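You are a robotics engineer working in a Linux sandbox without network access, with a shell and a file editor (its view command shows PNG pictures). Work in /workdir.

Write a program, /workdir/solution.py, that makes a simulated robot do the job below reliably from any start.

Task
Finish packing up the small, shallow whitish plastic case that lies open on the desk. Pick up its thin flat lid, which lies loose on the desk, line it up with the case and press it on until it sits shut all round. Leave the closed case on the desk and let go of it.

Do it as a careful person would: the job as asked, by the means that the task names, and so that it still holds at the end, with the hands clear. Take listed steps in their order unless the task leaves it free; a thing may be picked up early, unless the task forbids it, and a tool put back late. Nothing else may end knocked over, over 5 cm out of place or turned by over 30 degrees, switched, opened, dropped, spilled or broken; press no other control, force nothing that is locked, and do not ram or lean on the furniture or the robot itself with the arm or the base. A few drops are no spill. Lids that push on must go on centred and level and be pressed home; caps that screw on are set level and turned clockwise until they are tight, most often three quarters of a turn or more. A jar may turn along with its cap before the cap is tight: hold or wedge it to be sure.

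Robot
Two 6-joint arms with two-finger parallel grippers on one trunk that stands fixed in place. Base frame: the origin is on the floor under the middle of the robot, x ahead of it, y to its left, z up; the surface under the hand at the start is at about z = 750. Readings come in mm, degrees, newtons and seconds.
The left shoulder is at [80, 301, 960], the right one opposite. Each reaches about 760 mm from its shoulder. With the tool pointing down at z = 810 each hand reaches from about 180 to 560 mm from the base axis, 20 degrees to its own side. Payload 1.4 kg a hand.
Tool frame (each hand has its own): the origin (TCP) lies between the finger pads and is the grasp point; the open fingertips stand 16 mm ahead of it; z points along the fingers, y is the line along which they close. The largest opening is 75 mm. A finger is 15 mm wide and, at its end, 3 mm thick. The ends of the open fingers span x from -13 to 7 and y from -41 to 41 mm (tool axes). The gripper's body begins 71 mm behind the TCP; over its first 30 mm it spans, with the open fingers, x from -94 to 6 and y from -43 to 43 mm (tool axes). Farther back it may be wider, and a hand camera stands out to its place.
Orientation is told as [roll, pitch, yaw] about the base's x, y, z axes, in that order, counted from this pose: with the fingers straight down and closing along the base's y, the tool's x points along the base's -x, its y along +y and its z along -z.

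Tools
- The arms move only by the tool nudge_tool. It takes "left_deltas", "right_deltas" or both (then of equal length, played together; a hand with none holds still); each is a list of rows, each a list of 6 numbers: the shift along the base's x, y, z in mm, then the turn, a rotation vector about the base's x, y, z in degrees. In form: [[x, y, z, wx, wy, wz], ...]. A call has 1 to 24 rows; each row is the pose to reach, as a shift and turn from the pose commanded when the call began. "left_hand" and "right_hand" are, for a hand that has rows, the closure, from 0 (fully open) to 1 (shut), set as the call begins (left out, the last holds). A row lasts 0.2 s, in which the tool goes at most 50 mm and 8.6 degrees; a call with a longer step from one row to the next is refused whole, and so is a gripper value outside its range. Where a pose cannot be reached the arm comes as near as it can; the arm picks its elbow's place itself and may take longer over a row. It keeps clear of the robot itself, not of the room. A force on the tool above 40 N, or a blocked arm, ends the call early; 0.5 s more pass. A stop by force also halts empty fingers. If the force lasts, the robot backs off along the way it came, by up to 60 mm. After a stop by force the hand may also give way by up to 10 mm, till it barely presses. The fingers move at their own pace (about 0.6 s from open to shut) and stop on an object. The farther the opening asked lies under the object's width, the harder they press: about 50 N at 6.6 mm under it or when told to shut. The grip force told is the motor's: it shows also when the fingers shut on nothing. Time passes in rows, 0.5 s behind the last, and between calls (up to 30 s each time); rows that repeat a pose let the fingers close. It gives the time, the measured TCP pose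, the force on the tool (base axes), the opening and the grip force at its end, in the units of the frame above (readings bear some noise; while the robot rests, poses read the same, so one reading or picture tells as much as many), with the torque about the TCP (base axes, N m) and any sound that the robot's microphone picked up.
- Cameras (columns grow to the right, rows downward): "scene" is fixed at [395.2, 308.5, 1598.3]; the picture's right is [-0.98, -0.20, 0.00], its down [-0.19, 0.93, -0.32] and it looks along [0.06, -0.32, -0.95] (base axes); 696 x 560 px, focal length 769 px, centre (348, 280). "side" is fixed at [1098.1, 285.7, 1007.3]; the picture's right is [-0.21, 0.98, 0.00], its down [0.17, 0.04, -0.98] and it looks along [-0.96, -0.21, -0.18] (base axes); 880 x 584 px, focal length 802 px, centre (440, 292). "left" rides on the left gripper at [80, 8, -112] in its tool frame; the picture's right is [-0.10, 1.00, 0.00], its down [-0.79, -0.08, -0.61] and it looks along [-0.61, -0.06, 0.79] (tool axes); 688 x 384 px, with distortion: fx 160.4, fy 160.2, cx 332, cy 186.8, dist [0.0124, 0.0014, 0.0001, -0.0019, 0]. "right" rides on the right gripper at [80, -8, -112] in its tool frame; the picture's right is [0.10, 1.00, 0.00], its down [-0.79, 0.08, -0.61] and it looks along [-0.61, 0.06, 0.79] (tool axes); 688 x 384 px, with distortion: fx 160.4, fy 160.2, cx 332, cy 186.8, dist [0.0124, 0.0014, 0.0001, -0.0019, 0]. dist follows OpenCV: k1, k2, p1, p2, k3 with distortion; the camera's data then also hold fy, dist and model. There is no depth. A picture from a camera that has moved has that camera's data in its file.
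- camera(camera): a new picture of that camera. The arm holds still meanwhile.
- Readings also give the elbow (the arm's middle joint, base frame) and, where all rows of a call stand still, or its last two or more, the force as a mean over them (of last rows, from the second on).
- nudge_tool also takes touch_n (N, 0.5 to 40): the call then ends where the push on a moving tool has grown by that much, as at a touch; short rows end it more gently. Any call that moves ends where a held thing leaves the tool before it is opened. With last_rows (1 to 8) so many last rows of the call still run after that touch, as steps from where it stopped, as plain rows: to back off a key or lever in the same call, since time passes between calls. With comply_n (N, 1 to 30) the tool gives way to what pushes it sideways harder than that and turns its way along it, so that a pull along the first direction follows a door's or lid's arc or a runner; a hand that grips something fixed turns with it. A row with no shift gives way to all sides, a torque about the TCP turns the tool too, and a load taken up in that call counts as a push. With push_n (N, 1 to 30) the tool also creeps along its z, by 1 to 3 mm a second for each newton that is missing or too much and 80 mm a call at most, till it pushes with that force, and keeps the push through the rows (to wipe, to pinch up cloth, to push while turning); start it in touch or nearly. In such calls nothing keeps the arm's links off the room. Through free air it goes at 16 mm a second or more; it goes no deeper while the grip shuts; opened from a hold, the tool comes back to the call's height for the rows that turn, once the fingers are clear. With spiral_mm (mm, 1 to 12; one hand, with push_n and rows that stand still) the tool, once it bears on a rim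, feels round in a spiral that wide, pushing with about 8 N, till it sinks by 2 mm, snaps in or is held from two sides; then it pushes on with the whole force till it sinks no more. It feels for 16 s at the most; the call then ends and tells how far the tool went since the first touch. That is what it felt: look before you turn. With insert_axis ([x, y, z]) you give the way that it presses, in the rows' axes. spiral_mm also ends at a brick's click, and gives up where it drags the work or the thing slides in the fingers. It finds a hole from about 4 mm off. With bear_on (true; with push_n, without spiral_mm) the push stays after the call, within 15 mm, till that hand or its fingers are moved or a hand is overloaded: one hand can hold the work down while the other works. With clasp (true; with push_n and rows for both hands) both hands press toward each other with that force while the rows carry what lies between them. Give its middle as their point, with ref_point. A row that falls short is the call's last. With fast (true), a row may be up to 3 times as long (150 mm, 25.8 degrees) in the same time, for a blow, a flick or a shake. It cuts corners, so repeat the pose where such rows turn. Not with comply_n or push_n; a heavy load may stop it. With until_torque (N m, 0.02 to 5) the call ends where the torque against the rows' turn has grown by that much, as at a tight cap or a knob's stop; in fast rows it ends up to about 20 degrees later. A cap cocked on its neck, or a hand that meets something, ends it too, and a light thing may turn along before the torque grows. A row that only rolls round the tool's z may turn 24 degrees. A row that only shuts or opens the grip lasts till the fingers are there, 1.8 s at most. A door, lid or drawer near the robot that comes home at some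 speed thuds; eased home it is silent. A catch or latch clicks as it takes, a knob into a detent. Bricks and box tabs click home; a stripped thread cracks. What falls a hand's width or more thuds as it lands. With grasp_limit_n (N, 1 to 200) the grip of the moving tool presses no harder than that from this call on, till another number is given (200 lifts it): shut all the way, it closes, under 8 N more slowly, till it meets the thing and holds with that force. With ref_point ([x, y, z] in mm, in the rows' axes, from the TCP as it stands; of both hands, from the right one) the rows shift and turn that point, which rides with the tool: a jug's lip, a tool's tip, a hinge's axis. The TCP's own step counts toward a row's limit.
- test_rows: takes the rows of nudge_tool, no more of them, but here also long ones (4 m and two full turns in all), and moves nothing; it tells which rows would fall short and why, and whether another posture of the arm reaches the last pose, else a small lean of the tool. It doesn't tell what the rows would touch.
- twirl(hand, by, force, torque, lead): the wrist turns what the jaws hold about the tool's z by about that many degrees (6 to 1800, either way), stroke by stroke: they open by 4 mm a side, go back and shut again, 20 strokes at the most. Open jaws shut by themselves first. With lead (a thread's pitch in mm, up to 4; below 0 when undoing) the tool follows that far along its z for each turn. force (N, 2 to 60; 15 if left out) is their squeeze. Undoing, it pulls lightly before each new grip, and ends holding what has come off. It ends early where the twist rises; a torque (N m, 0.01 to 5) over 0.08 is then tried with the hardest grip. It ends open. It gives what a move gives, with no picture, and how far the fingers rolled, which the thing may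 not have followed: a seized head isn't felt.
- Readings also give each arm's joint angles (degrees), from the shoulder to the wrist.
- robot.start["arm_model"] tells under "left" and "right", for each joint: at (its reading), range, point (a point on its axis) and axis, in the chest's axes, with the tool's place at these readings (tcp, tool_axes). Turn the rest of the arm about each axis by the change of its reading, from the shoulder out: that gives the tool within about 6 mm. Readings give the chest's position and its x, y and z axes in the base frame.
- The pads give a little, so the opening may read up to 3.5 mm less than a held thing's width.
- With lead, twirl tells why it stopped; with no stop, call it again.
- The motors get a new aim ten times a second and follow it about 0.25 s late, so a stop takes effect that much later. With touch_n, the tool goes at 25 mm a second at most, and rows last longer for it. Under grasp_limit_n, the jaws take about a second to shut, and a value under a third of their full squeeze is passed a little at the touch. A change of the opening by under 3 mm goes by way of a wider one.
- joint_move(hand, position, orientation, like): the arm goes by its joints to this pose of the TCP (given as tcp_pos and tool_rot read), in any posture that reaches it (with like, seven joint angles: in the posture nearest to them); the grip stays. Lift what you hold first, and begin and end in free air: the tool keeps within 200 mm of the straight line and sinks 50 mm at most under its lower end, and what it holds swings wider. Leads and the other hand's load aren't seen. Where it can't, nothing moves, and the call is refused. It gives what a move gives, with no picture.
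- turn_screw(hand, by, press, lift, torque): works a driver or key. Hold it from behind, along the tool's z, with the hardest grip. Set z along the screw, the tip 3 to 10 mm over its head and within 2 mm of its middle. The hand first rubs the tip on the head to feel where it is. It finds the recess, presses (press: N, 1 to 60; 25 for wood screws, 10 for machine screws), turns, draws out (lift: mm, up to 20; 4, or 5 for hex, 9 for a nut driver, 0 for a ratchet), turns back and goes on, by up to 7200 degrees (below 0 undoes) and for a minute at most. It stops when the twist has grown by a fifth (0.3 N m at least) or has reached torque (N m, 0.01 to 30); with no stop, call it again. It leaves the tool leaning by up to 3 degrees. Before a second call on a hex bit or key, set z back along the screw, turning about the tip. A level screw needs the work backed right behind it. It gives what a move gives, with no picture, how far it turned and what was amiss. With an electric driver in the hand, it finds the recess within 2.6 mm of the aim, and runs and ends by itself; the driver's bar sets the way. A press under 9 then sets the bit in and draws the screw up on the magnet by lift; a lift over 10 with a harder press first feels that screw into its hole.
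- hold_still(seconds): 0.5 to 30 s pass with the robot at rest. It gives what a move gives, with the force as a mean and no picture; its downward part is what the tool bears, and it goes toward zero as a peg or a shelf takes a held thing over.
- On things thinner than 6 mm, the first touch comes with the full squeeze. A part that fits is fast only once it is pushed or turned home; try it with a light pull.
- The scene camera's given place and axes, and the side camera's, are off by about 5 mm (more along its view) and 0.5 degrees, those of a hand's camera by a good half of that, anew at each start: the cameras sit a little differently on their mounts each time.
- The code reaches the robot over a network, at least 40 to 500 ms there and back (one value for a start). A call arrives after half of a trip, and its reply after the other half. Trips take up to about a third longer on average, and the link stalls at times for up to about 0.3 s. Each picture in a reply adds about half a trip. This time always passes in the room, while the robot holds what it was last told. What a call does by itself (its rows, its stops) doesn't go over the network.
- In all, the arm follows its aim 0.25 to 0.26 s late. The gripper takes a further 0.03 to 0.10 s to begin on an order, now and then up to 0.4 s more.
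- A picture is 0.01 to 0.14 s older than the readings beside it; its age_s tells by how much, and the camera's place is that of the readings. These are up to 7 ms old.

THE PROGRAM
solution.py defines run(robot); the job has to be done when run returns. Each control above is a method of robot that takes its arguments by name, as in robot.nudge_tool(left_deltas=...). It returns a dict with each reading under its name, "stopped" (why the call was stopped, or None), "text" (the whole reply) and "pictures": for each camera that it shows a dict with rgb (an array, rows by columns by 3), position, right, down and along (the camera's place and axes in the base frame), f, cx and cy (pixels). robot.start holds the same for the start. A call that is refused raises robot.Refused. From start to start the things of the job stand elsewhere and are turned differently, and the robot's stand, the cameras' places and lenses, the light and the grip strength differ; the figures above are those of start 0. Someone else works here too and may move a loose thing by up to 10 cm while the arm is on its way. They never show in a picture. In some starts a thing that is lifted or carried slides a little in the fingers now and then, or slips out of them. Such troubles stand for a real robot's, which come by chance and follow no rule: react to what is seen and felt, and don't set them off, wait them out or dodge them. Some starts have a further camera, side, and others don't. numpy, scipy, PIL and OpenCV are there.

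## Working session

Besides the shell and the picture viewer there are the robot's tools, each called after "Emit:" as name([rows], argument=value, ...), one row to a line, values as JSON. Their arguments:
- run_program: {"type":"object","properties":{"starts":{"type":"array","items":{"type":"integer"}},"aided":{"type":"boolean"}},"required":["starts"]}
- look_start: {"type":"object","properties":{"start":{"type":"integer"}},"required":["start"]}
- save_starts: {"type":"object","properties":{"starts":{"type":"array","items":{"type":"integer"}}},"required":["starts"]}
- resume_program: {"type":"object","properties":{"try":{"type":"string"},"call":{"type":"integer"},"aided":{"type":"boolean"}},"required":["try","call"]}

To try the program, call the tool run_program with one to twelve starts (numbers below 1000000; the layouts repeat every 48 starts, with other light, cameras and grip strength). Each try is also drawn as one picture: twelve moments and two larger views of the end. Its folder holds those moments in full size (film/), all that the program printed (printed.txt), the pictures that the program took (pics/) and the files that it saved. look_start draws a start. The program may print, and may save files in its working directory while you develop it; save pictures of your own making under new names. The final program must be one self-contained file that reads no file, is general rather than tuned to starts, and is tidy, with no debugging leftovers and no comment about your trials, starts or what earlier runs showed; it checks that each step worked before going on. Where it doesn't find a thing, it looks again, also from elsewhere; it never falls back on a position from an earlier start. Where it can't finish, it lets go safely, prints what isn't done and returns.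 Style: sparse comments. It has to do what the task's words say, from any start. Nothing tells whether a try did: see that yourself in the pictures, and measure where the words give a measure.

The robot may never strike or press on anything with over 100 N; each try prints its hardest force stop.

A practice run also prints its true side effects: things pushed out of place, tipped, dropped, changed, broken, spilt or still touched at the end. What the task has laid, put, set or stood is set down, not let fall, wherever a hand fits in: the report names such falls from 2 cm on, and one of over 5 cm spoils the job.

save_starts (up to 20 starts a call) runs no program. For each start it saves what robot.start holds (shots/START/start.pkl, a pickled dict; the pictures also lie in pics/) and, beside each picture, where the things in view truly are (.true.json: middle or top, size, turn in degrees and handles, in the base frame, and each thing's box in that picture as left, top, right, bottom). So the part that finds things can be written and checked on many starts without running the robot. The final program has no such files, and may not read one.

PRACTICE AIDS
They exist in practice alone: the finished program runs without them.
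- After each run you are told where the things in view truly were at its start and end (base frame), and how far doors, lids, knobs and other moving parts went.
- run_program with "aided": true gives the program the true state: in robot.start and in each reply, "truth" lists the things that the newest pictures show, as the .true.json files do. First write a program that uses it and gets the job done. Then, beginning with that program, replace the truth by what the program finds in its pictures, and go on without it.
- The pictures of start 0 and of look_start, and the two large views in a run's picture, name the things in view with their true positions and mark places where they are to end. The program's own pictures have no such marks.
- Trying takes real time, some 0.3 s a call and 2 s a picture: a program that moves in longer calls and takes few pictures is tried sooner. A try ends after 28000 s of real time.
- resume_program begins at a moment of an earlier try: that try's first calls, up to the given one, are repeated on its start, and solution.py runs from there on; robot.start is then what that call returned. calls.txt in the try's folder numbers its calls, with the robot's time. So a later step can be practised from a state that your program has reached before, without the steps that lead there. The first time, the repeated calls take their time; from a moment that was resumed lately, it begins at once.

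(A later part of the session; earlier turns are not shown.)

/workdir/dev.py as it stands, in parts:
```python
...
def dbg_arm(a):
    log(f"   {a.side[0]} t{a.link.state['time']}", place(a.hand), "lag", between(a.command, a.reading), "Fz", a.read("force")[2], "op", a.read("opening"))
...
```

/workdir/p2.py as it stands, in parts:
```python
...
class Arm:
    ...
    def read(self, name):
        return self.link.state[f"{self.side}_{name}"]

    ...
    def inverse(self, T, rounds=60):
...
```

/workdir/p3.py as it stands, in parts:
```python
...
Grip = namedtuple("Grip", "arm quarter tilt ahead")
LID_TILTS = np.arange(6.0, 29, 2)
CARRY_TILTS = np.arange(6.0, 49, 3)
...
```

```bash
cd /workdir && cat dev.py build.sh lg.sh vp.py t3.py show.py
```

```text
import pickle as _pk
np.set_printoptions(precision=1, suppress=True, linewidth=200)
_LF = open("log.txt", "w"); _PICS = []
def log(*a): print(*a, file=_LF, flush=True)
def dbg_call(name, arguments, state):
    if name == "camera":
        _PICS.append((len(_PICS), arguments["camera"], {k: v for k, v in state.items() if k != "text"})); log(f"   [pic {len(_PICS)-1} {arguments['camera']} t{state['time']}]")
    extra = [l for l in state["text"].split("\n") if name != "camera" and (not l.startswith(("left_", "right_", "time", "chest", "stops so")) and "allow a turn" not in l)]
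    if extra: log("   !!", extra)
def dbg_arm(a):
    log(f"   {a.side[0]} t{a.link.state['time']}", place(a.hand), "lag", between(a.command, a.reading), "Fz", a.read("force")[2], "op", a.read("opening"))
def dbg_rel(job, tag, case, lid, side, look=False):
    rel = np.linalg.inv(case) @ lid; s = ""
    if "truth" in job.link.robot.start:
        if look: job.load[2].arm.view()
        t = {x["name"]: x for x in job.link.state.get("truth", [])}
        l, c = t.get("plastic case lid"), t.get("small plastic case")
        if l and c: s = f"TRUE {(case[:3,:3].T @ (np.array(l['centre']) - c['centre']) - UP * 3.5) * [1, side, 1]} yaw {wrap(l['yaw'] - c['yaw'], 180)} tilt {l['tilt']} case {c['centre']}"
    log("  REL", tag, place(rel) * [1, side, 1], turn(rel) * [side, 1, 1], s)
_run = run
def run(robot):
    try: _run(robot)
    finally: _pk.dump(_PICS, open("pics.pkl", "wb"))
#!/bin/sh
cd /workdir
if [ "$1" = final ]; then cat p1.py p2.py p3.py | grep -v '#D$' > solution.py; else cat p1.py p2.py p3.py dev.py > solution.py; fi
cat p1.py p2.py p3.py | grep -v '#D$' > sol.py
#!/bin/sh
# usage: lg.sh RUN [grep -v pattern]
cut -c1-190 /workdir/runs/$1*/log.txt | sed 's/  */ /g; s/\[ /[/g' | grep -Ev "${2:-XXXX}"
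import pickle,sys,cv2,glob,numpy as np
from mont import mont
P=pickle.load(open(glob.glob(f'runs/{sys.argv[1]}*/pics.pkl')[0],'rb'))
idx=eval(sys.argv[2]);cols=int(sys.argv[3]);w=int(sys.argv[4]);r=int(sys.argv[5]) if len(sys.argv)>5 else 110
ims=[]
for i in idx:
    _,cam,st=P[i];im=st['pictures'][cam]['rgb'][...,::-1]
    if cam in('left','right'): im=im[max(0,170-r):170+int(r*.7),332-r:332+r]
    ims.append(np.clip(im*1.2,0,255).astype(np.uint8))
cv2.imwrite('v/c.png',mont(ims,cols,w,list(idx)))
import pickle,json,sys,time,types
from sol import *
np.set_printoptions(precision=0,suppress=True,linewidth=200)
for s in eval(sys.argv[1]):
    d=pickle.load(open(f'shots/{s}/start.pkl','rb'));v=View(d['pictures']['scene'])
    th={t['name']:t for t in json.load(open(f'shots/{s}/pics/000_scene.true.json'))['things']}
    job=Job(types.SimpleNamespace(start=d));t0=time.time()
    things=v.things(lying(LID,560,50,0),330);t1=time.time()
    if len(things)<2: print(s,'missing');continue
    desk=DeskMap(v,things);lid,case=things[LID],things[CASE]
    lg=grips(job.arms,desk,LID,lid,LID_TILTS);g=direct_grip(desk,lg,case)
    o=f'{s} lid {place(lid)[:2]} case {place(case)[:2]} '
    if g:o+=f'direct {g.arm.side} {g.quarter%2} {g.tilt} askew {g.arm.askew(holding(lid,g)):.0f}'
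    else:
        cg=grips(job.arms,desk,CASE,case,CARRY_TILTS,10)
        if not cg:o+='FAR'
        else:
            try:
                g,goal=best_move(desk,CASE,leanest(cg,1),leanest(lg,2));o+=f'move {g.arm.side} {g.quarter%2} {g.tilt} askew {g.arm.askew(holding(case,g)):.0f} to {place(goal)[:2]} {wrap(heading(goal),180):.0f} turn {wrap(heading(goal)-heading(case)):.0f} askew {g.arm.askew(holding(goal,g)):.0f}'
                desk.things[CASE]=goal;g=direct_grip(desk,lg,goal);o+=f' then {g and (g.arm.side,g.quarter%2,float(g.tilt))}'
            except Setback as e:o+=str(e)
    print(o,f'{t1-t0:.1f}s {time.time()-t1:.1f}s',flush=True)
import pickle,json,glob,sys,os
import numpy as np
for s in sorted(map(int,os.listdir('shots'))):
    if len(sys.argv)>1 and s<int(sys.argv[1]): continue
    d=pickle.load(open(f'shots/{s}/start.pkl','rb'))
    th={}
    for f in glob.glob(f'shots/{s}/pics/*.true.json'):
        for t in json.load(open(f))['things']: th[t['name']]=t
    o=f"{s:3d} n{len(d['pictures'])} "
    for n in ('small plastic case','plastic case lid'):
        t=th[n]; c=np.array(t['centre'][:2]); o+=f"| {c.astype(int)} y{t['yaw']:.0f} z{t['foot_top_z'][0]:.0f} "
        for a,b in (('L',(60,300)),('R',(60,-300))):
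            v=c-b; o+=f"{a}{np.hypot(*v):.0f}/{(t['yaw']-np.degrees(np.arctan2(v[1],v[0]))+90)%180-90:.0f} "
    print(o)
```

```bash
cd /workdir && python3 show.py; python3 - <<'E'
import pickle
d=pickle.load(open('shots/0/start.pkl','rb'))
import numpy as np
np.set_printoptions(precision=1,suppress=True)
m=d['arm_model']['left']
for k,v in m.items(): print(k,np.array(v).tolist())
E
```

```text
  0 n4 | [579 220] y57 z750 L525/66 R735/12 | [509 -14] y-135 z750 L548/80 R532/13 
  1 n4 | [684  20] y-49 z750 L684/-25 R701/-76 | [438 -85] y-135 z750 L540/-89 R435/15 
  2 n4 | [659 148] y75 z750 L618/89 R748/38 | [474 -49] y-135 z750 L541/85 R484/14 
  3 n4 | [610  42] y-137 z750 L608/68 R648/11 | [474 -49] y-135 z750 L541/85 R484/14 
  4 n4 | [644  98] y109 z750 L618/-52 R707/75 | [438 -85] y-135 z750 L540/-89 R435/15 
  5 n4 | [588  18] y133 z750 L599/-19 R616/-78 | [474 -49] y-135 z750 L541/85 R484/14 
  6 n4 | [589 171] y151 z750 L545/-15 R708/-71 | [474 -49] y-135 z750 L541/85 R484/14 
  7 n4 | [718  52] y66 z750 L703/87 R746/38 | [474 -49] y-135 z750 L541/85 R484/14 
  8 n4 | [602 115] y89 z750 L573/-72 R683/52 | [474  21] y-135 z750 L499/79 R524/7 
  9 n4 | [678 217] y-71 z750 L624/-63 R806/69 | [509 -14] y-135 z750 L548/80 R532/13 
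 10 n4 | [635 -23] y144 z750 L660/-7 R638/-62 | [544 -49] y-135 z750 L597/81 R545/18 
 11 n4 | [547 -62] y45 z750 L607/82 R542/19 | [474 -49] y-135 z750 L541/85 R484/14 
 12 n4 | [605 -10] y153 z750 L627/3 R617/-55 | [438 -14] y-135 z750 L491/85 R474/8 
 13 n4 | [663 -60] y10 z750 L702/41 R649/-12 | [509 -85] y-135 z750 L591/86 R498/19 
 14 n4 | [549 185] y-164 z750 L502/29 R689/-29 | [509 -14] y-135 z750 L548/80 R532/13 
 15 n4 | [635  30] y-41 z750 L635/-16 R663/-71 | [509 -14] y-135 z750 L548/80 R532/13 
 16 n4 | [660  33] y162 z750 L657/6 R686/-47 | [474 -49] y-135 z750 L541/85 R484/14 
 17 n4 | [619  57] y-105 z750 L610/-82 R663/42 | [509 -14] y-135 z750 L548/80 R532/13 
 18 n4 | [660  59] y20 z750 L647/42 R699/-11 | [474 -49] y-135 z750 L541/85 R484/14 
 19 n4 | [593 156] y60 z750 L552/75 R701/19 | [438 -85] y-135 z750 L540/-89 R435/15 
 20 n4 | [680 -76] y-135 z750 L725/76 R659/25 | [ 474 -120] y-135 z750 L590/-90 R451/22 
 21 n4 | [605 269] y8 z750 L546/11 R788/-38 | [474  21] y-135 z750 L499/79 R524/7 
 22 n4 | [468 218] y-126 z750 L416/65 R659/2 | [438 -14] y-135 z750 L491/85 R474/8 
 23 n4 | [558 113] y61 z750 L532/82 R647/21 | [438 -85] y-135 z750 L540/-89 R435/15 
 24 n4 | [682 137] y98 z750 L643/-67 R760/63 | [509 -14] y-135 z750 L548/80 R532/13 
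 25 n4 | [513  47] y156 z750 L519/5 R571/-61 | [474 -49] y-135 z750 L541/85 R484/14 
 26 n4 | [735  99] y98 z750 L704/-65 R784/67 | [509 -14] y-135 z750 L548/80 R532/13 
 27 n4 | [533 259] y109 z750 L475/-66 R732/59 | [474  21] y-135 z750 L499/79 R524/7 
 28 n4 | [547  91] y152 z750 L530/-5 R625/-67 | [509 -85] y-135 z750 L591/86 R498/19 
 29 n4 | [735  58] y-106 z750 L717/-86 R764/46 | [509 -14] y-135 z750 L548/80 R532/13 
 30 n4 | [696  83] y26 z750 L672/45 R742/-5 | [509 -85] y-135 z750 L591/86 R498/19 
 31 n4 | [747 171] y10 z750 L699/21 R833/-24 | [544 -49] y-135 z750 L597/81 R545/18 
 32 n4 | [629  -3] y78 z750 L645/-74 R642/50 | [474 -49] y-135 z750 L541/85 R484/14 
 33 n4 | [560 133] y-69 z750 L527/-51 R661/70 | [474 -49] y-135 z750 L541/85 R484/14 
 34 n4 | [714  37] y-141 z750 L705/61 R736/12 | [509 -14] y-135 z750 L548/80 R532/13 
 35 n4 | [602 134] y147 z750 L567/-16 R694/-72 | [474  21] y-135 z750 L499/79 R524/7 
 36 n4 | [519 107] y-165 z750 L498/38 R613/-27 | [509 -85] y-135 z750 L591/86 R498/19 
 37 n4 | [532 -14] y168 z750 L567/22 R552/-43 | [438 -85] y-135 z750 L540/-89 R435/15 
at [-3.57, 25.66, 0.0, 87.08, 67.24, 89.97, -4.07]
range [[-148.0, 173.0], [-88.0, 118.0], [0.0, 0.0], [2.0, 175.0], [-88.0, 88.0], [2.0, 178.0], [-118.0, 118.0]]
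point [[60.0, 300.0, -40.9], [80.0, 301.2, 0.0], [80.0, 301.2, 0.0], [194.0, 308.3, 238.0], [442.7, 323.9, 198.6], [482.2, 326.4, 124.7], [442.8, 323.9, 89.3]]
axis [[0.0, 0.0, -1.0], [-0.0623, 0.9981, 0.0], [0.0, 0.0, 0.0], [-0.0623, 0.9981, 0.0], [-0.0623, 0.9981, 0.0], [0.9981, 0.0623, 0.0004], [-0.0005, 0.0006, 1.0]]
slides [False, False, False, False, False, False, False]
tcp [398.8, 324.2, -41.7]
tool_axes [[-1.0, 0.0087, -0.0005], [0.0087, 1.0, -0.0006], [0.0005, -0.0006, -1.0]]
```

```bash
cd /workdir && ./lg.sh 015_start6 '\[pic|stops so' | head -120
```

```text
 l t2.0 [272.6 450.9 940.2] lag [-0.2 1.6 0.2 -0.1 0.5 -0.1] Fz 1.3 op 75.0
 r t5.2 [274.1 -449.7 939.8] lag [1.2 -0.8 -0.2 -0.1 0.8 0.1] Fz 1.0 op 75.0
survey {'lid': array([470.9, -50.4, 755. , 45. ]), 'case': array([586.8, 168.5, 762. , 150. ])}
relocate left (2, np.float64(18.0), np.float64(-0.0)) [380. -20. 762.] -178.83912988952588
 l t12.6 [568.8 173.1 869.7] lag [2.8 -0.6 4.7 0. -0.4 0.3] Fz -2.6 op 56.1
 l t13.8 [588.7 168.8 828.4] lag [1.9 0.4 6.4 0. -0.1 0.3] Fz 1.2 op 56.1
 sight case rough 0.52 q 0.93 [592.1 165.5 762.1] [0.2 0.2 151.1]
 off [3.7 -3.1 -66.3 -0.2 0.3 0.7] level 2
 l t15.5 [594.2 166.3 798.1] lag [3.7 1. 10.6 -0.1 -0.8 -0. ] Fz 1.5 op 56.1
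 sight case rough 0.47 q 0.93 [591.8 165.6 762. ] [0.3 0.1 151.1]
 off [-2.3 -0.7 -36.2 0.1 0.8 0.4] level 1
 l t17.2 [590.5 166.2 770.8] lag [2.3 1.5 5.3 -0. -0.3 -0. ] Fz 0.9 op 56.1
 sight case rough 0.13 q 0.81 [591.8 165.1 762.6] [0.2 0.1 150.7]
 off [1.3 -1.1 -8.1 -0.1 -0.3 -0.4] level 0
 l t19.5 [592.5 165. 749.7] lag [3. 1.4 12. 0.1 -0.4 0.3] Fz 3.1 op 56.1
 down [0.7 -0.1 -12.3 0.1 -0.1 0.3]
 l t22.3 [593.5 163.8 749.9] lag [4. 0.2 12.2 -0.3 -0.9 0.1] Fz 3.7 op 33.3
 l t24.3 [591.1 165.6 772.6] lag [-2.4 1.9 -9.3 0.2 1. 0.1] Fz -1.7 op 33.3
 l t28.7 [379.1 -19.2 774. ] lag [-0.9 0.8 -6. 0. 0.5 -0.5] Fz -0.6 op 33.3
 l t30.0 [381.9 -22.9 766.6] lag [1.9 -2.9 6.6 -0.8 -0.2 -0.5] Fz 1.7 op 33.3
 l t32.0 [380.8 -20.7 751.5] lag [2.7 -3.6 18.1 -0.9 -0.6 -0.4] Fz 6.2 op 33.3
 l t33.8 [379.9 -11.8 753. ] lag [1.9 5.4 19.6 0.7 -0. -0.4] Fz 1.3 op 55.7
 l t36.4 [378.4 -8.8 788.9] lag [-1.6 2.9 -9.1 0.8 0.6 0. ] Fz -2.8 op 55.8
 l t37.9 [353.3 16.9 861.9] lag [2.2 -0.8 -3.1 -0. 0. -0.1] Fz -0.4 op 55.8
 l t41.7 [275. 453.1 938.7] lag [2.2 3.8 -1.3 0.6 0.1 0.3] Fz 0.7 op 55.8
survey {'lid': array([470.9, -50.4, 755. , 45. ]), 'case': array([372., -17., 762., 0.])}
direct right (0, np.float64(6.0), np.float64(-0.0))
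 r t47.7 [449.7 -65.8 869.3] lag [0.2 -2.4 4.3 0.2 -0.5 -0.3] Fz -2.7 op 57.9
 r t49.1 [471.6 -52. 819.9] lag [0.7 -1.6 4.9 0.1 -0.4 -0.3] Fz -0.1 op 57.9
 sight lid rough 1.0 q 1.0 [477.6 -35.5 756.7] [-0.5 -2.7 44.2]
 off [3. 15.9 -63.6 0.4 -2.2 -0.5] level 2
 r t50.7 [475.9 -34.6 790.4] lag [2. -0.1 8.3 0.8 -0.5 0.2] Fz 1.7 op 57.9
 sight lid rough 1.0 q 1.0 [474.4 -34.9 755. ] [0.9 0.3 44.3]
 off [-1.2 -0.8 -35.4 0. 0.7 -0.4] level 1
 r t52.4 [474.3 -35.9 765.8] lag [1.6 -0.6 5.1 0.4 -0.4 0.4] Fz 1.5 op 57.9
 sight lid rough 1.0 q 1.0 [474.8 -36.1 754.7] [0.1 -0.2 44.2]
 off [0.4 -0.2 -11.1 0.6 -0.3 -0.4] level 0
 r t54.5 [476.4 -33.7 752. ] lag [3.3 1.8 14.1 0.2 -0.6 0.4] Fz 4.8 op 57.9
 down [1.7 2.5 -3. -0.2 -0.2 0. ]
 r t56.7 [475.1 -32.1 751.7] lag [2. 3.4 13.9 0.8 -0.6 0.3] Fz 5.4 op 35.1
 r t58.7 [471. -35. 773.2] lag [-4.1 -2.9 -10.5 -0.8 1.2 0. ] Fz -1.5 op 35.1
 r t61.0 [365. -75.5 785.3] lag [-0.8 -1. -3.1 -0.2 0.8 -0. ] Fz -0.9 op 35.1
 held q 0.98 0.98 [-2.3 2.6 -0.1 0.4 -1.2 0.9]
 sight case rough 0.73 q 1.0 [377.2 -5. 764.7] [2. 0.7 -0. ]
 r t63.9 [379.6 -31.3 787.9] lag [2.2 -2.2 2.4 -0.1 -0.7 0.2] Fz -0.2 op 35.1
 held q 0.93 0.93 [-0. 0.1 -0.4 0.9 0.1 0.1]
 case q 0.99 [-2. 1.7 -0.2 0. -0. -0.1]
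 REL hover [-1. 26.9 29.2] [2.1 3.1 0.3] TRUE [-0.9 27. 30.5] yaw 0.0 tilt 5 case [375.0, -16.0, 756.0]
 r t65.7 [376.6 -12.7 775.7] lag [1.8 -1.4 2.3 0.1 -0.6 -0. ] Fz 0.3 op 35.1
 held q 0.97 0.97 [0.5 0.2 0.2 0.6 0.2 -0.2]
 case q 1.0 [0. 0.3 0. 0. -0. 0.1]
 REL hover [-3.4 8.3 17.1] [2.1 4.8 -0.4] TRUE [-3. 8. 18.5] yaw -1.0 tilt 7 case [375.0, -16.0, 756.0]
 r t67.1 [378.5 -7.1 770.8] lag [2.2 -0.6 2.5 0.7 -0.3 0. ] Fz 0.4 op 35.1
 held q 0.95 0.8 [-0.3 0.4 -0.1 -0.8 0. 0.1]
 case q 0.0 [0. 0. 0. 0. 0. 0.]
 REL hover [-1.9 2.3 12.1] [3.2 4.8 0.1] TRUE [-1. 3. 13.5] yaw 0.0 tilt 7 case [375.0, -16.0, 756.0]
 r t69.2 [380.3 -4. 764.5] lag [3.9 1.5 8.8 0.7 -0.4 0.2] Fz 2.7 op 35.1
 REL land [-0. -0.8 5.8] [3. 4.5 0.2] TRUE [0. 1. 7.5] yaw 0.0 tilt 7 case [375.0, -16.0, 756.0]
 r t72.2 [384. 3.7 764.2] lag [-1.4 -1.9 8.6 0.1 0.2 0.3] Fz 1.9 op 35.1
 REL slid [3.6 -8.4 5.6] [3.6 5. 0.2] TRUE [0. -0. 6.5] yaw 1.0 tilt 7 case [379.0, -9.0, 757.0]
 r t74.5 [385.8 5.6 763.6] lag [-0.7 -1. 11. -0. 0.7 0.3] Fz 5.1 op 35.1
 REL level [5.2 -10.2 4.6] [0.2 0.5 0. ] TRUE [0. -0. 5.5] yaw 1.0 tilt 2 case [380.0, -8.0, 756.0]
 !! ['heard: snap']
 r t76.3 [384.8 4.7 760.2] lag [16.8 21.3 38.7 4.9 -3.3 0.1] Fz 13.5 op 35.1
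 r t78.1 [384. 4.7 759.1] lag [24.1 30.9 53.4 6.9 -4.7 0.1] Fz 17.8 op 35.1
 r t79.9 [386. 4.4 762.9] lag [4.7 4.4 10.9 1.3 -0.8 0. ] Fz 3.4 op 35.1
SNAP True
 r t81.7 [386.4 4.8 763.4] lag [5. 4.8 11.4 1.4 -0.9 0. ] Fz 0.7 op 57.7
 r t84.1 [383.1 1.5 799. ] lag [-3.2 -3.3 -9.4 -1. 1.1 -0. ] Fz -0.9 op 57.7
 r t85.4 [358.8 -19.7 860.1] lag [-0.2 1.3 -4.9 -0.3 0.3 0.1] Fz -0.9 op 57.7
 r t89.2 [275.2 -449.7 939.8] lag [2.3 -0.7 -0.2 -0.4 0.5 0.1] Fz 0.4 op 57.7
```

```bash
cd /workdir && ls runs/015_start6 && cat runs/015_start6/*.json 2>/dev/null | head -30; python3 - <<'E'
import re
s=open('p3.py').read()
s=s.replace("LID_TILTS = np.arange(6.0, 29, 2)","LID_TILTS = np.arange(6.0, 19, 2)")
open('p3.py','w').write(s)
s=open('dev.py').read()
s=s.replace("def dbg_arm(a):\n","_MOV = []\ndef dbg_arm(a):\n    _MOV.append((a.side, a.link.state['time'], a.inverse(a.command)[0], a.inverse(a.reading)[0], a.read('joint angles')))\n")
s=s.replace('''    finally: _pk.dump(_PICS, open("pics.pkl", "wb"))''','''    finally: _pk.dump(_PICS, open("pics.pkl", "wb")); _pk.dump(_MOV, open("mov.pkl", "wb"))''')
open('dev.py','w').write(s)
E
./build.sh dev; python3 t3.py "[0,1,10,11,13,19,24,32,37]"
```

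```text
calls.txt
film
film.png
log.txt
pics
pics.pkl
printed.txt
solution.py
0 lid [520.  -9.] case [590. 227.] move left 1 15.0 askew 27 to [420.   0.] 40 turn -15 askew 10 then ('right', 0, 18.0) 1.7s 1.2s
1 lid [431. -85.] case [678.  22.] move left 0 48.0 askew 26 to [500. 100.] -74 turn -24 askew 51 then ('left', 1, 16.0) 1.6s 1.2s
10 lid [542. -48.] case [632. -20.] move right 1 42.0 askew 29 to [ 540. -140.] 38 turn -107 askew 70 then ('right', 0, 18.0) 1.7s 1.0s
11 lid [474. -53.] case [547. -64.] move right 0 18.0 askew 19 to [300. -80.] 43 turn -2 askew 0 then ('right', 0, 6.0) 1.7s 1.9s
13 lid [505. -89.] case [661. -64.] move right 0 39.0 askew 11 to [ 480. -180.] 16 turn 6 askew 0 then ('right', 0, 6.0) 1.7s 1.4s
19 lid [438. -75.] case [593. 161.] move left 1 21.0 askew 15 to [500.  80.] 63 turn 3 askew 0 then ('left', 1, 16.0) 1.6s 1.6s
24 lid [516. -12.] case [691. 139.] move left 1 42.0 askew 24 to [420.   0.] 40 turn -60 askew 10 then ('right', 0, 18.0) 1.8s 1.2s
32 lid [469. -47.] case [625.   1.] move left 1 39.0 askew 15 to [380. -20.] 41 turn -36 askew 4 then ('right', 0, 6.0) 2.1s 1.9s
37 lid [437. -89.] case [529. -19.] move right 1 21.0 askew 49 to [400.   0.] -49 turn -39 askew 0 then ('right', 1, 6.0) 2.1s 3.7s
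```

Emit:
run_program(starts=[1,10,13,19,24,32], aided=true)

```text
start 1: the program ran to its end; ended at 87 s after 32 calls; force stops 0; side effects: none; picture: runs/016_start1/film.png
truly, at the start (base frame, mm): small plastic case middle [684.0, 20.0, 756.0], turned -49.0 degrees; plastic case lid middle [438.0, -85.0, 752.0], turned -135.0 degrees; pen middle [537.0, -255.0, 755.0], turned -65.0 degrees; stubby screwdriver middle [594.0, -184.0, 766.0], turned -25.0 degrees; right control key middle [673.0, -312.0, 775.0], slid to -0.0 (shut 0.0, open 4.0); menu key middle [688.0, -293.0, 775.0], slid to -0.0 (shut 0.0, open 4.0); function key middle [703.0, -274.0, 775.0], slid to -0.0 (shut 0.0, open 4.0); computer mouse middle [615.0, -431.0, 769.0], turned -129.0 degrees; right shift key middle [697.0, -312.0, 776.0], slid to -0.0 (shut 0.0, open 4.0); right alt key middle [717.0, -255.0, 775.0], slid to -0.0 (shut 0.0, open 4.0); slash key middle [719.0, -284.0, 775.0], slid to -0.0 (shut 0.0, open 4.0); enter key middle [709.0, -328.0, 776.0], slid to -0.0 (shut 0.0, open 4.0); full stop key middle [731.0, -269.0, 775.0], slid to -0.0 (shut 0.0, open 4.0); quote key middle [728.0, -303.0, 776.0], slid to -0.0 (shut 0.0, open 4.0); comma key middle [742.0, -254.0, 775.0], slid to -0.0 (shut 0.0, open 4.0); semicolon key middle [740.0, -288.0, 776.0], slid to -0.0 (shut 0.0, open 4.0)
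truly, at the end (base frame, mm): small plastic case middle [684.0, 20.0, 756.0], turned -49.0 degrees; kitchen scale middle [247.0, -629.0, 759.0], turned -135.0 degrees; kitchen scale tare button middle [148.0, -607.0, 769.0], slid to -0.0 (shut 0.0, open 2.0); cereal bowl middle [495.0, -580.0, 784.0], turned -135.0 degrees; dock copy button middle [397.0, -737.0, 802.0], slid to -0.0 (shut 0.0, open 2.0); drive dock middle [445.0, -728.0, 776.0], turned -135.0 degrees; pen middle [537.0, -255.0, 755.0], turned -65.0 degrees; computer mouse middle [615.0, -431.0, 769.0], turned -129.0 degrees
truly, parts that move: right control key slides from 0 (shut) to 4 (open) mm: -0 at the start, -0 to -0 on the way, -0 at the end; menu key slides from 0 (shut) to 4 (open) mm: -0 at the start, -0 to -0 on the way, -0 at the end; function key slides from 0 (shut) to 4 (open) mm: -0 at the start, -0 to -0 on the way, -0 at the end; right shift key slides from 0 (shut) to 4 (open) mm: -0 at the start, -0 to -0 on the way, -0 at the end; right alt key slides from 0 (shut) to 4 (open) mm: -0 at the start, -0 to -0 on the way, -0 at the end; slash key slides from 0 (shut) to 4 (open) mm: -0 at the start, -0 to -0 on the way, -0 at the end; enter key slides from 0 (shut) to 4 (open) mm: -0 at the start, -0 to -0 on the way, -0 at the end; full stop key slides from 0 (shut) to 4 (open) mm: -0 at the start, -0 to -0 on the way, -0 at the end
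Setback: the case has moved out of this grip's reach.
Setback: the case has moved out of this grip's reach.
Setback: the case has moved out of this grip's reach.
Setback: the case has moved out of this grip's reach.
Setback: the case has moved out of this grip's reach.
Not done: the lid is not pressed onto the case.

start 10: the program ran to its end; ended at 65 s after 29 calls; force stops 0; side effects: none; picture: runs/016_start10/film.png
truly, at the start (base frame, mm): small plastic case middle [635.0, -23.0, 756.0], turned 144.0 degrees; plastic case lid middle [544.0, -49.0, 752.0], turned -135.0 degrees; pen middle [644.0, -219.0, 755.0], turned -65.0 degrees
truly, at the end (base frame, mm): small plastic case middle [540.0, -135.0, 756.0], turned 160.0 degrees; kitchen scale tare button middle [254.0, -572.0, 769.0], slid to -0.0 (shut 0.0, open 2.0); kitchen scale middle [354.0, -594.0, 759.0], turned -135.0 degrees; dock copy button middle [504.0, -701.0, 802.0], slid to -0.0 (shut 0.0, open 2.0); cereal bowl middle [601.0, -544.0, 784.0], turned -135.0 degrees; drive dock middle [552.0, -693.0, 776.0], turned -135.0 degrees
truly, parts that move: kitchen scale tare button slides from 0 (shut) to 2 (open) mm: -0 at the start, -0 to -0 on the way, -0 at the end; dock copy button slides from 0 (shut) to 2 (open) mm: -0 at the start, -0 to -0 on the way, -0 at the end; dock power button slides from 0 (shut) to 2 (open) mm: -0 at the start, -0 to -0 on the way, -0 at the end; space key slides from 0 (shut) to 4 (open) mm: -0 at the start, -0 to -0 on the way, -0 at the end; right alt key slides from 0 (shut) to 4 (open) mm: -0 at the start, -0 to -0 on the way, -0 at the end; function key slides from 0 (shut) to 4 (open) mm: -0 at the start, -0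 to -0 on the way, -0 at the end; menu key slides from 0 (shut) to 4 (open) mm: -0 at the start, -0 to -0 on the way, -0 at the end; left alt key slides from 0 (shut) to 4 (open) mm: -0 at the start, -0 to -0 on the way, -0 at the end
Setback: the lid has moved out of this grip's reach.
Setback: no spot to bring the case to.
Setback: no spot to bring the case to.
Setback: no spot to bring the case to.
Not done: the lid is not pressed onto the case.

start 13: the program ran to its end; ended at 124 s after 64 calls; force stops 0; side effects: none; picture: runs/016_start13/film.png
truly, at the start (base frame, mm): small plastic case middle [663.0, -60.0, 756.0], turned 10.0 degrees; plastic case lid middle [509.0, -85.0, 752.0], turned -135.0 degrees; pen middle [608.0, -255.0, 755.0], turned -65.0 degrees; stubby screwdriver middle [665.0, -184.0, 766.0], turned -25.0 degrees
truly, at the end (base frame, mm): small plastic case middle [508.0, -199.0, 756.0], turned 13.0 degrees; kitchen scale tare button middle [218.0, -607.0, 769.0], slid to -0.0 (shut 0.0, open 2.0); kitchen scale middle [318.0, -629.0, 759.0], turned -135.0 degrees; cereal bowl middle [566.0, -580.0, 784.0], turned -135.0 degrees; dock power button middle [525.0, -680.0, 802.0], slid to -0.0 (shut 0.0, open 2.0); dock copy button middle [468.0, -737.0, 802.0], slid to -0.0 (shut 0.0, open 2.0); drive dock middle [516.0, -728.0, 776.0], turned -135.0 degrees; pen middle [608.0, -255.0, 755.0], turned -65.0 degrees; computer mouse middle [686.0, -431.0, 769.0], turned -129.0 degrees
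truly, parts that move: kitchen scale tare button slides from 0 (shut) to 2 (open) mm: -0 at the start, -0 to -0 on the way, -0 at the end; dock power button slides from 0 (shut) to 2 (open) mm: -0 at the start, -0 to -0 on the way, -0 at the end; dock copy button slides from 0 (shut) to 2 (open) mm: -0 at the start, -0 to -0 on the way, -0 at the end; space key slides from 0 (shut) to 4 (open) mm: -0 at the start, -0 to -0 on the way, -0 at the end; right alt key slides from 0 (shut) to 4 (open) mm: -0 at the start, -0 to -0 on the way, -0 at the end; function key slides from 0 (shut) to 4 (open) mm: -0 at the start, -0 to -0 on the way, -0 at the end; left alt key slides from 0 (shut) to 4 (open) mm: -0 at the start, -0 to -0 on the way, -0 at the end; n key slides from 0 (shut) to 4 (open) mm: -0 at the start, -0 to -0 on the way, -0 at the end
Setback: the fingers did not get down beside the lid.
Setback: the fingers did not get down beside the lid.
Setback: the fingers did not get down beside the lid.
Setback: the fingers did not get down beside the lid.
Not done: the lid is not pressed onto the case.

start 19: the program ran to its end; ended at 166 s after 89 calls; force stops 0; side effects: card box was pushed out of place; picture: runs/016_start19/film.png
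truly, at the start (base frame, mm): small plastic case middle [593.0, 156.0, 756.0], turned 60.0 degrees; plastic case lid middle [438.0, -85.0, 752.0], turned -135.0 degrees; pen middle [537.0, -255.0, 755.0], turned -65.0 degrees; stubby screwdriver middle [594.0, -184.0, 766.0], turned -25.0 degrees; right control key middle [673.0, -312.0, 775.0], slid to -0.0 (shut 0.0, open 4.0); menu key middle [688.0, -293.0, 775.0], slid to -0.0 (shut 0.0, open 4.0)
truly, at the end (base frame, mm): small plastic case middle [345.0, -65.0, 756.0], turned 46.0 degrees; kitchen scale middle [247.0, -629.0, 759.0], turned -135.0 degrees; kitchen scale tare button middle [148.0, -607.0, 769.0], slid to -0.0 (shut 0.0, open 2.0); cereal bowl middle [495.0, -580.0, 784.0], turned -135.0 degrees; drive dock middle [445.0, -728.0, 776.0], turned -135.0 degrees; computer mouse middle [615.0, -431.0, 769.0], turned -129.0 degrees; pen middle [537.0, -255.0, 755.0], turned -65.0 degrees; plastic case lid middle [345.0, -65.0, 763.0], turned -134.0 degrees
truly, parts that move: right control key slides from 0 (shut) to 4 (open) mm: -0 at the start, -0 to -0 on the way, -0 at the end; menu key slides from 0 (shut) to 4 (open) mm: -0 at the start, -0 to -0 on the way, -0 at the end; left control key slides from 0 (shut) to 4 (open) mm: -0 at the start, -0 to -0 on the way, -0 at the end; system key slides from 0 (shut) to 4 (open) mm: -0 at the start, -0 to -0 on the way, -0 at the end; left alt key slides from 0 (shut) to 4 (open) mm: -0 at the start, -0 to -0 on the way, -0 at the end; left shift key slides from 0 (shut) to 4 (open) mm: -0 at the start, -0 to -0 on the way, -0 at the end; z key slides from 0 (shut) to 4 (open) mm: -0 at the start, -0 to -0 on the way, -0 at the end; x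 key slides from 0 (shut) to 4 (open) mm: -0 at the start, -0 to -0 on the way, -0 at the end
Setback: the case is not where it was.
Setback: the case is not where it was.
Setback: the case has moved out of this grip's reach.
The case is shut.

start 24: the program ran to its end; ended at 146 s after 73 calls; force stops 0; side effects: none; picture: runs/016_start24/film.png
truly, at the start (base frame, mm): small plastic case middle [682.0, 137.0, 756.0], turned 98.0 degrees; plastic case lid middle [509.0, -14.0, 752.0], turned -135.0 degrees; pen middle [608.0, -184.0, 755.0], turned -65.0 degrees
truly, at the end (base frame, mm): small plastic case middle [542.0, 140.0, 756.0], turned 59.0 degrees; kitchen scale tare button middle [219.0, -537.0, 769.0], slid to -0.0 (shut 0.0, open 2.0); kitchen scale middle [318.0, -559.0, 759.0], turned -135.0 degrees; cereal bowl middle [566.0, -509.0, 784.0], turned -135.0 degrees; drive dock middle [516.0, -658.0, 776.0], turned -135.0 degrees
truly, parts that move: kitchen scale tare button slides from 0 (shut) to 2 (open) mm: -0 at the start, -0 to -0 on the way, -0 at the end; dock copy button slides from 0 (shut) to 2 (open) mm: -0 at the start, -0 to -0 on the way, -0 at the end; dock power button slides from 0 (shut) to 2 (open) mm: -0 at the start, -0 to -0 on the way, -0 at the end; left control key slides from 0 (shut) to 4 (open) mm: -0 at the start, -0 to -0 on the way, -0 at the end; system key slides from 0 (shut) to 4 (open) mm: -0 at the start, -0 to -0 on the way, -0 at the end; left alt key slides from 0 (shut) to 4 (open) mm: -0 at the start, -0 to -0 on the way, -0 at the end; space key slides from 0 (shut) to 4 (open) mm: -0 at the start, -0 to -0 on the way, -0 at the end; left shift key slides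 from 0 (shut) to 4 (open) mm: -0 at the start, -0 to -0 on the way, -0 at the end
Setback: the case is not where it was.
Setback: the fingers did not get down beside the case.
Setback: the fingers did not get down beside the lid.
Setback: the case is not where it was.
Not done: the lid is not pressed onto the case.

start 32: the program ran to its end; ended at 130 s after 61 calls; force stops 0; side effects: none; picture: runs/016_start32/film.png
truly, at the start (base frame, mm): small plastic case middle [629.0, -3.0, 756.0], turned 78.0 degrees; plastic case lid middle [474.0, -49.0, 752.0], turned -135.0 degrees; pen middle [573.0, -219.0, 755.0], turned -65.0 degrees; stubby screwdriver middle [629.0, -148.0, 766.0], turned -25.0 degrees
truly, at the end (base frame, mm): small plastic case middle [463.0, -129.0, 756.0], turned 42.0 degrees; kitchen scale middle [283.0, -594.0, 759.0], turned -135.0 degrees; kitchen scale tare button middle [183.0, -572.0, 769.0], slid to -0.0 (shut 0.0, open 2.0); cereal bowl middle [530.0, -544.0, 784.0], turned -135.0 degrees; drive dock middle [481.0, -693.0, 776.0], turned -135.0 degrees; computer mouse middle [651.0, -396.0, 769.0], turned -129.0 degrees; pen middle [573.0, -219.0, 755.0], turned -65.0 degrees
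truly, parts that move: kitchen scale tare button slides from 0 (shut) to 2 (open) mm: -0 at the start, -0 to -0 on the way, -0 at the end; dock power button slides from 0 (shut) to 2 (open) mm: -0 at the start, -0 to -0 on the way, -0 at the end; dock copy button slides from 0 (shut) to 2 (open) mm: -0 at the start, -0 to -0 on the way, -0 at the end; space key slides from 0 (shut) to 4 (open) mm: -0 at the start, -0 to -0 on the way, -0 at the end; left alt key slides from 0 (shut) to 4 (open) mm: -0 at the start, -0 to -0 on the way, -0 at the end; system key slides from 0 (shut) to 4 (open) mm: -0 at the start, -0 to -0 on the way, -0 at the end; right alt key slides from 0 (shut) to 4 (open) mm: -0 at the start, -0 to -0 on the way, -0 at the end; left control key slides from 0 (shut) to 4 (open) mm: -0 at the start, -0 to -0 on the way, -0 at the end
Setback: the case has moved out of this grip's reach.
Setback: the fingers did not get down beside the lid.
Setback: the fingers did not get down beside the lid.
Setback: the fingers did not get down beside the lid.
Not done: the lid is not pressed onto the case.
```

```bash
cd /workdir && ./lg.sh 016_start19 '\[pic|stops so| off |held q|case q' | cut -c1-150
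```

```text
 l t2.1 [271.8 450.2 938.9] lag [-1.2 1.1 -1.1 -0. 0.6 -0.3] Fz 1.0 op 75.0
 r t5.2 [274.6 -450.2 939.5] lag [1.6 -1.1 -0.5 -0.5 0.3 -0.3] Fz 1.2 op 75.0
survey {'lid': array([437.7, -75.2, 755. , 45. ]), 'case': array([593.1, 161.4, 762. , 60. ])}
relocate left (3, np.float64(21.0), np.float64(-0.0)) [500. 80. 762.] 63.43494882292203
 l t14.0 [572. 168.3 867.1] lag [-0.3 1.5 2.1 0. 0. 0.5] Fz -0.7 op 75.0
 l t15.3 [591.1 163.2 824.6] lag [-2. 1.8 2.6 -0. 0. 0.4] Fz -0.3 op 75.0
 sight case rough 0.13 q 0.31 [593.8 156.3 756.7] [0.5 0.1 58.4]
SETBACK the case is not where it was
 l t18.1 [574.7 168.4 859.6] lag [3.2 0.1 -5.4 -0.1 -0.3 0. ] Fz 0.8 op 75.0
 l t21.6 [276.8 449.4 938.5] lag [3.8 0.3 -1.5 -0.1 -0.1 -0.3] Fz -1.7 op 75.0
survey {'lid': array([437.7, -75.2, 755. , 45. ]), 'case': array([593.1, 161.4, 762. , 60. ])}
relocate left (3, np.float64(21.0), np.float64(-0.0)) [500. 80. 762.] 63.43494882292203
 l t29.6 [572. 169.2 867.2] lag [-0.3 2.4 2.2 0.3 0.2 0.4] Fz 0.4 op 75.0
 l t30.9 [591.5 163. 825.2] lag [-1.6 1.6 3.2 0.3 0.4 0.2] Fz -1.2 op 75.0
 sight case rough 0.15 q 0.34 [593.9 156.1 756.9] [-0.1 -0.5 58.9]
SETBACK the case is not where it was
 l t33.4 [575.7 167.8 859.5] lag [3.5 -0.2 -5.5 0. 0.1 0.1] Fz 0.0 op 75.0
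 l t36.9 [275.1 450.2 938.6] lag [2.1 1. -1.4 -0. -0.5 -0.3] Fz 1.8 op 75.0
survey {'lid': array([437.7, -75.2, 755. , 45. ]), 'case': array([593.1, 161.4, 762. , 60. ])}
relocate left (3, np.float64(21.0), np.float64(-0.0)) [500. 80. 762.] 63.43494882292203
 l t44.3 [570.6 167.8 868.4] lag [-1.7 1. 3.4 0.4 0.1 0.3] Fz -2.2 op 75.0
 l t45.5 [591.1 161.8 827.3] lag [-2. 0.4 5.3 0.3 0. 0.3] Fz 1.0 op 75.0
 sight case rough 0.17 q 0.72 [586.4 161.2 758.8] [2.4 3.5 58.1]
SETBACK the case has moved out of this grip's reach
 l t47.5 [575.6 166. 859.7] lag [1.1 -0.1 -5.3 0. 0.2 -0. ] Fz 0.4 op 75.0
 l t51.2 [276.9 451.4 939.3] lag [3.9 2.2 -0.7 0.1 -0.4 -0.4] Fz 0.6 op 75.0
survey {'lid': array([437.7, -75.2, 755. , 45. ]), 'case': array([593.1, 161.4, 762. , 60. ])}
relocate left (3, np.float64(24.0), np.float64(-0.0)) [340. -60. 762.] 40.60129464500447
 l t59.3 [570.1 169.5 869.9] lag [-2.2 2.8 4.9 -0. 0.1 0.3] Fz -0.9 op 75.0
 l t60.5 [592.1 163.7 827.2] lag [-1.1 2.4 5.2 -0.1 -0.2 0.3] Fz 1.0 op 75.0
 sight case rough 0.14 q 0.67 [591.2 160.3 761.9] [0.7 -0.3 58. ]
 l t62.5 [594.6 158.9 795.9] lag [2.3 1.8 7.1 -0.2 -0.6 0.5] Fz 1.1 op 75.0
 sight case rough 0.27 q 0.6 [590.5 159.4 761.9] [-0.6 0.5 57.8]
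 l t64.8 [591.6 158.2 777. ] lag [3.2 0.1 8.1 -0. -0.8 0.7] Fz 1.2 op 75.0
 sight case rough 0.28 q 0.63 [590.3 160.1 761.4] [-0.3 0. 57.9]
 l t67.7 [589.8 159.2 751.5] lag [2.8 -0.9 16.6 0. -0.8 0.6] Fz 5.2 op 74.9
 down [-0.4 -1. -10.5 0. -0. -0.1]
 l t70.2 [592.7 159. 751.4] lag [5.8 -1.1 16.5 0.1 -1.6 0.3] Fz 4.1 op 55.6
 l t72.4 [588.4 160.1 773.2] lag [-4.3 1.1 -10.2 0.4 1.4 -0. ] Fz -1.6 op 55.6
 l t77.5 [337. -57.3 774.1] lag [-3. 2.7 -5.9 0.6 0.7 -0.2] Fz -1.3 op 55.6
 l t79.0 [341.2 -62.1 766. ] lag [1.2 -2.1 6. -0.5 -0.1 -0.3] Fz 1.6 op 55.6
 l t81.0 [341.8 -62.1 753.2] lag [3.1 -4.1 19.2 -0.9 -0.5 -0.2] Fz 8.2 op 55.6
 l t82.5 [336.8 -66.8 753.7] lag [-2. -8.9 19.7 -1.1 -0.2 -0.6] Fz 9.7 op 74.5
 l t85.1 [333.9 -64.2 789.3] lag [-2.9 2.6 -9.4 1. 0.9 -0.2] Fz -2.2 op 74.7
 l t86.8 [312.9 -34.8 862.3] lag [1.7 -0.8 -2.7 -0.2 -0.2 0. ] Fz 0.2 op 74.7
 l t91.0 [273.9 449.6 937.5] lag [0.9 0.5 -2.5 -0.1 0.3 0.4] Fz 0.7 op 74.7
survey {'lid': array([437.7, -75.2, 755. , 45. ]), 'case': array([339.4, -60.6, 762. , 43. ])}
direct right (0, np.float64(6.0), np.float64(-0.0))
 r t97.1 [416. -87.8 868.8] lag [-0.2 0.1 3.8 -0.1 -0.1 -0.3] Fz -1.1 op 58.0
 r t98.5 [435.8 -76. 818.1] lag [-1.9 -0.8 3.1 -0.2 0.2 -0.3] Fz 0.2 op 58.0
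 sight lid rough 1.0 q 1.0 [435.5 -92.1 755.5] [-0.8 3.1 46.3]
 r t100.5 [439. -87. 788.7] lag [-1.1 2.2 4.8 0.1 -0.3 -0.1] Fz 1.2 op 58.0
 sight lid rough 1.0 q 1.0 [438.1 -90.4 754.7] [0.8 0.1 46.3]
 r t102.5 [438.4 -91.3 769. ] lag [-1. 1.7 4.8 -0.2 -0.5 0. ] Fz 0.4 op 58.0
 sight lid rough 1.0 q 1.0 [438.1 -90.8 754.7] [0.2 -0.3 46.3]
 r t105.0 [441.5 -90.2 750.4] lag [2.5 2.4 12.2 -0.2 -0.7 0. ] Fz 4.1 op 58.0
 down [3.5 0.7 -4.6 -0. -0.2 0. ]
 r t107.6 [442.1 -89. 750.3] lag [3. 3.6 12.1 0.2 -0.9 -0.1] Fz 4.0 op 35.0
 r t109.6 [439.1 -90.7 775. ] lag [-3. -1.7 -7.3 -0.5 0.9 0. ] Fz -2.0 op 35.0
 r t111.5 [376.8 -111.3 783.7] lag [-1. -2. -3.4 -0.1 0.7 0.3] Fz -1.3 op 35.0
 sight case rough 0.53 q 0.93 [337.4 -76.7 763.8] [-0.7 0.5 44.1]
 r t114.0 [354.9 -95.2 781.3] lag [0.9 -1.6 -3.7 -0.2 0.7 -0. ] Fz -0.9 op 35.0
 REL hover [-4.8 24.7 23.4] [2.4 4.5 -0.2] TRUE [-5.9 24.9 24.5] yaw 0.0 tilt 6 case [339.0, -70.0, 756.0]
 r t116.0 [345.6 -81.2 779.3] lag [1.6 0.2 0.9 0.2 0.3 -0. ] Fz 0.7 op 35.0
 REL hover [-1.7 8.6 21.3] [3.4 4. -0.1] TRUE [-2.7 8.5 22.5] yaw 0.0 tilt 6 case [339.0, -70.0, 756.0]
 r t117.8 [342.8 -77. 774.5] lag [2.6 1. 5.4 0.6 -0.6 -0. ] Fz 1.1 op 35.0
 REL hover [-0.6 3.5 16.5] [3.6 3.9 -0.2] TRUE [-0.7 3.5 17.5] yaw 0.0 tilt 6 case [339.0, -70.0, 756.0]
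 r t120.5 [339. -78. 763.7] lag [1.3 -0.8 11.6 0.1 -0.4 -0.1] Fz 3.6 op 35.0
 REL land [-4. 1.6 5.8] [3.2 5. -0.1] TRUE [-4.2 1.5 6.5] yaw 0.0 tilt 7 case [339.0, -70.0, 756.0]
 r t123.7 [338.2 -67.6 763.9] lag [1.8 -4.5 11.9 -0.3 -0.1 0.1] Fz 4.3 op 35.0
 REL slid [2.8 -6.4 6. ] [3.3 5.5 0.1] TRUE [-2.8 -1.4 5.5] yaw -1.0 tilt 7 case [339.0, -63.0, 758.0]
 r t126.1 [338.1 -67.9 760.1] lag [1.6 -6.3 11.1 -2. -0.2 0.1] Fz 6.2 op 35.0
 REL level [2.2 -6.1 2. ] [1.3 1.2 0.1] TRUE [-3.5 -0.7 4.5] yaw 0.0 tilt 2 case [339.0, -63.0, 756.0]
 r t128.2 [338.3 -68.6 759. ] lag [9.3 5.4 28.3 1. -1.9 0. ] Fz 15.2 op 35.0
 r t130.0 [337.7 -68.3 758.4] lag [12.9 8.7 39.2 1.3 -2.5 0.2] Fz 19.9 op 35.0
 r t131.9 [338.2 -69.1 757.8] lag [17.8 11.1 49.9 1.7 -3.1 -0. ] Fz 25.7 op 35.0
 r t133.7 [338.6 -68.8 759.7] lag [2.8 0.6 7.5 0.2 -0.5 0. ] Fz 4.6 op 35.0
SNAP False
 r t135.6 [335.4 -71.5 781.2] lag [-3.2 -2.8 -6.5 -0.6 0.6 -0. ] Fz -1.9 op 35.0
 r t137.2 [291.8 -31.8 790.5] lag [2.4 -0.5 2.6 0.3 -0.7 0.2] Fz 0.2 op 35.0
 sight case rough 0.83 q 0.91 [338.6 -69.2 763. ] [-0.1 0.1 43.9]
 r t140.1 [314.5 -51.7 780.7] lag [-3.4 1.6 2. 0.7 0. -0.1] Fz 1.0 op 35.0
 REL hover [-8.1 31.4 23.5] [3.3 4.7 -0.4] TRUE [-6.9 31.7 24.5] yaw -1.0 tilt 6 case [338.0, -64.0, 756.0]
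 r t142.1 [333.3 -65.3 775.2] lag [-3.5 0.8 2.9 0.6 0.2 -0.1] Fz 0.6 op 35.0
 REL hover [-3.8 8.5 18.1] [1.7 5.5 0.3] TRUE [-3. 8.4 19.5] yaw -1.0 tilt 7 case [338.0, -64.0, 756.0]
 r t143.8 [343.1 -65.7 770.7] lag [1.7 2.8 4.5 0.2 -0.8 -0.1] Fz 0.8 op 35.0
 REL hover [3.5 1.3 13.7] [2. 4. -0.2] TRUE [3.5 0.8 15.5] yaw -1.0 tilt 5 case [338.0, -64.0, 756.0]
 r t146.7 [340. -69.9 762.3] lag [2.5 2.3 10.2 0.3 -0.9 -0. ] Fz 4.6 op 35.0
 REL land [-1.6 0.4 5.2] [2.9 4.4 0.1] TRUE [-1.4 -0. 6.5] yaw -1.0 tilt 6 case [338.0, -64.0, 756.0]
 r t149.9 [346.4 -72.1 762.7] lag [-5.3 1.7 10.5 0.5 0.3 -0.2] Fz 4.8 op 35.0
 REL slid [1.5 -5.7 5.6] [3.9 5.1 -0.1] TRUE [-0.7 -0.7 7.5] yaw -1.0 tilt 7 case [343.0, -66.0, 756.0]
 r t152.3 [349. -71.1 759.5] lag [-4. 2.8 10.3 0.4 1.2 0.3] Fz 6.2 op 35.0
 REL level [3.8 -6.5 2.1] [0.5 0.7 0.4] TRUE [-0.7 0.7 4.5] yaw -3.0 tilt 2 case [346.0, -67.0, 756.0]
 !! ['heard: snap']
 r t154.3 [348. -70.9 757.6] lag [9.6 7.5 28.1 1.3 -2. 0.1] Fz 13.0 op 35.0
 r t156.2 [347.8 -70.8 757.2] lag [14.2 10.9 39.5 1.9 -2.8 0.1] Fz 20.1 op 35.0
 r t158.1 [348.5 -70.7 758.6] lag [2.1 2.1 7.2 0.6 -0.5 0.1] Fz 3.7 op 35.0
SNAP True
 r t159.5 [348.3 -70.6 758.5] lag [1.9 2.2 7.1 0.6 -0.5 0.1] Fz 3.2 op 58.0
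 r t161.7 [346.2 -71.8 798. ] lag [-2.1 -1.1 -5.5 -0.5 0.5 0.1] Fz -0.9 op 58.0
 r t163.2 [322. -92.3 860.8] lag [2.1 0.3 -4.2 0.1 -0.1 0.1] Fz -0.4 op 58.0
 r t166.4 [273.7 -452.1 939. ] lag [0.7 -3. -1. -0.6 0.2 0.2] Fz -1.0 op 58.0
```

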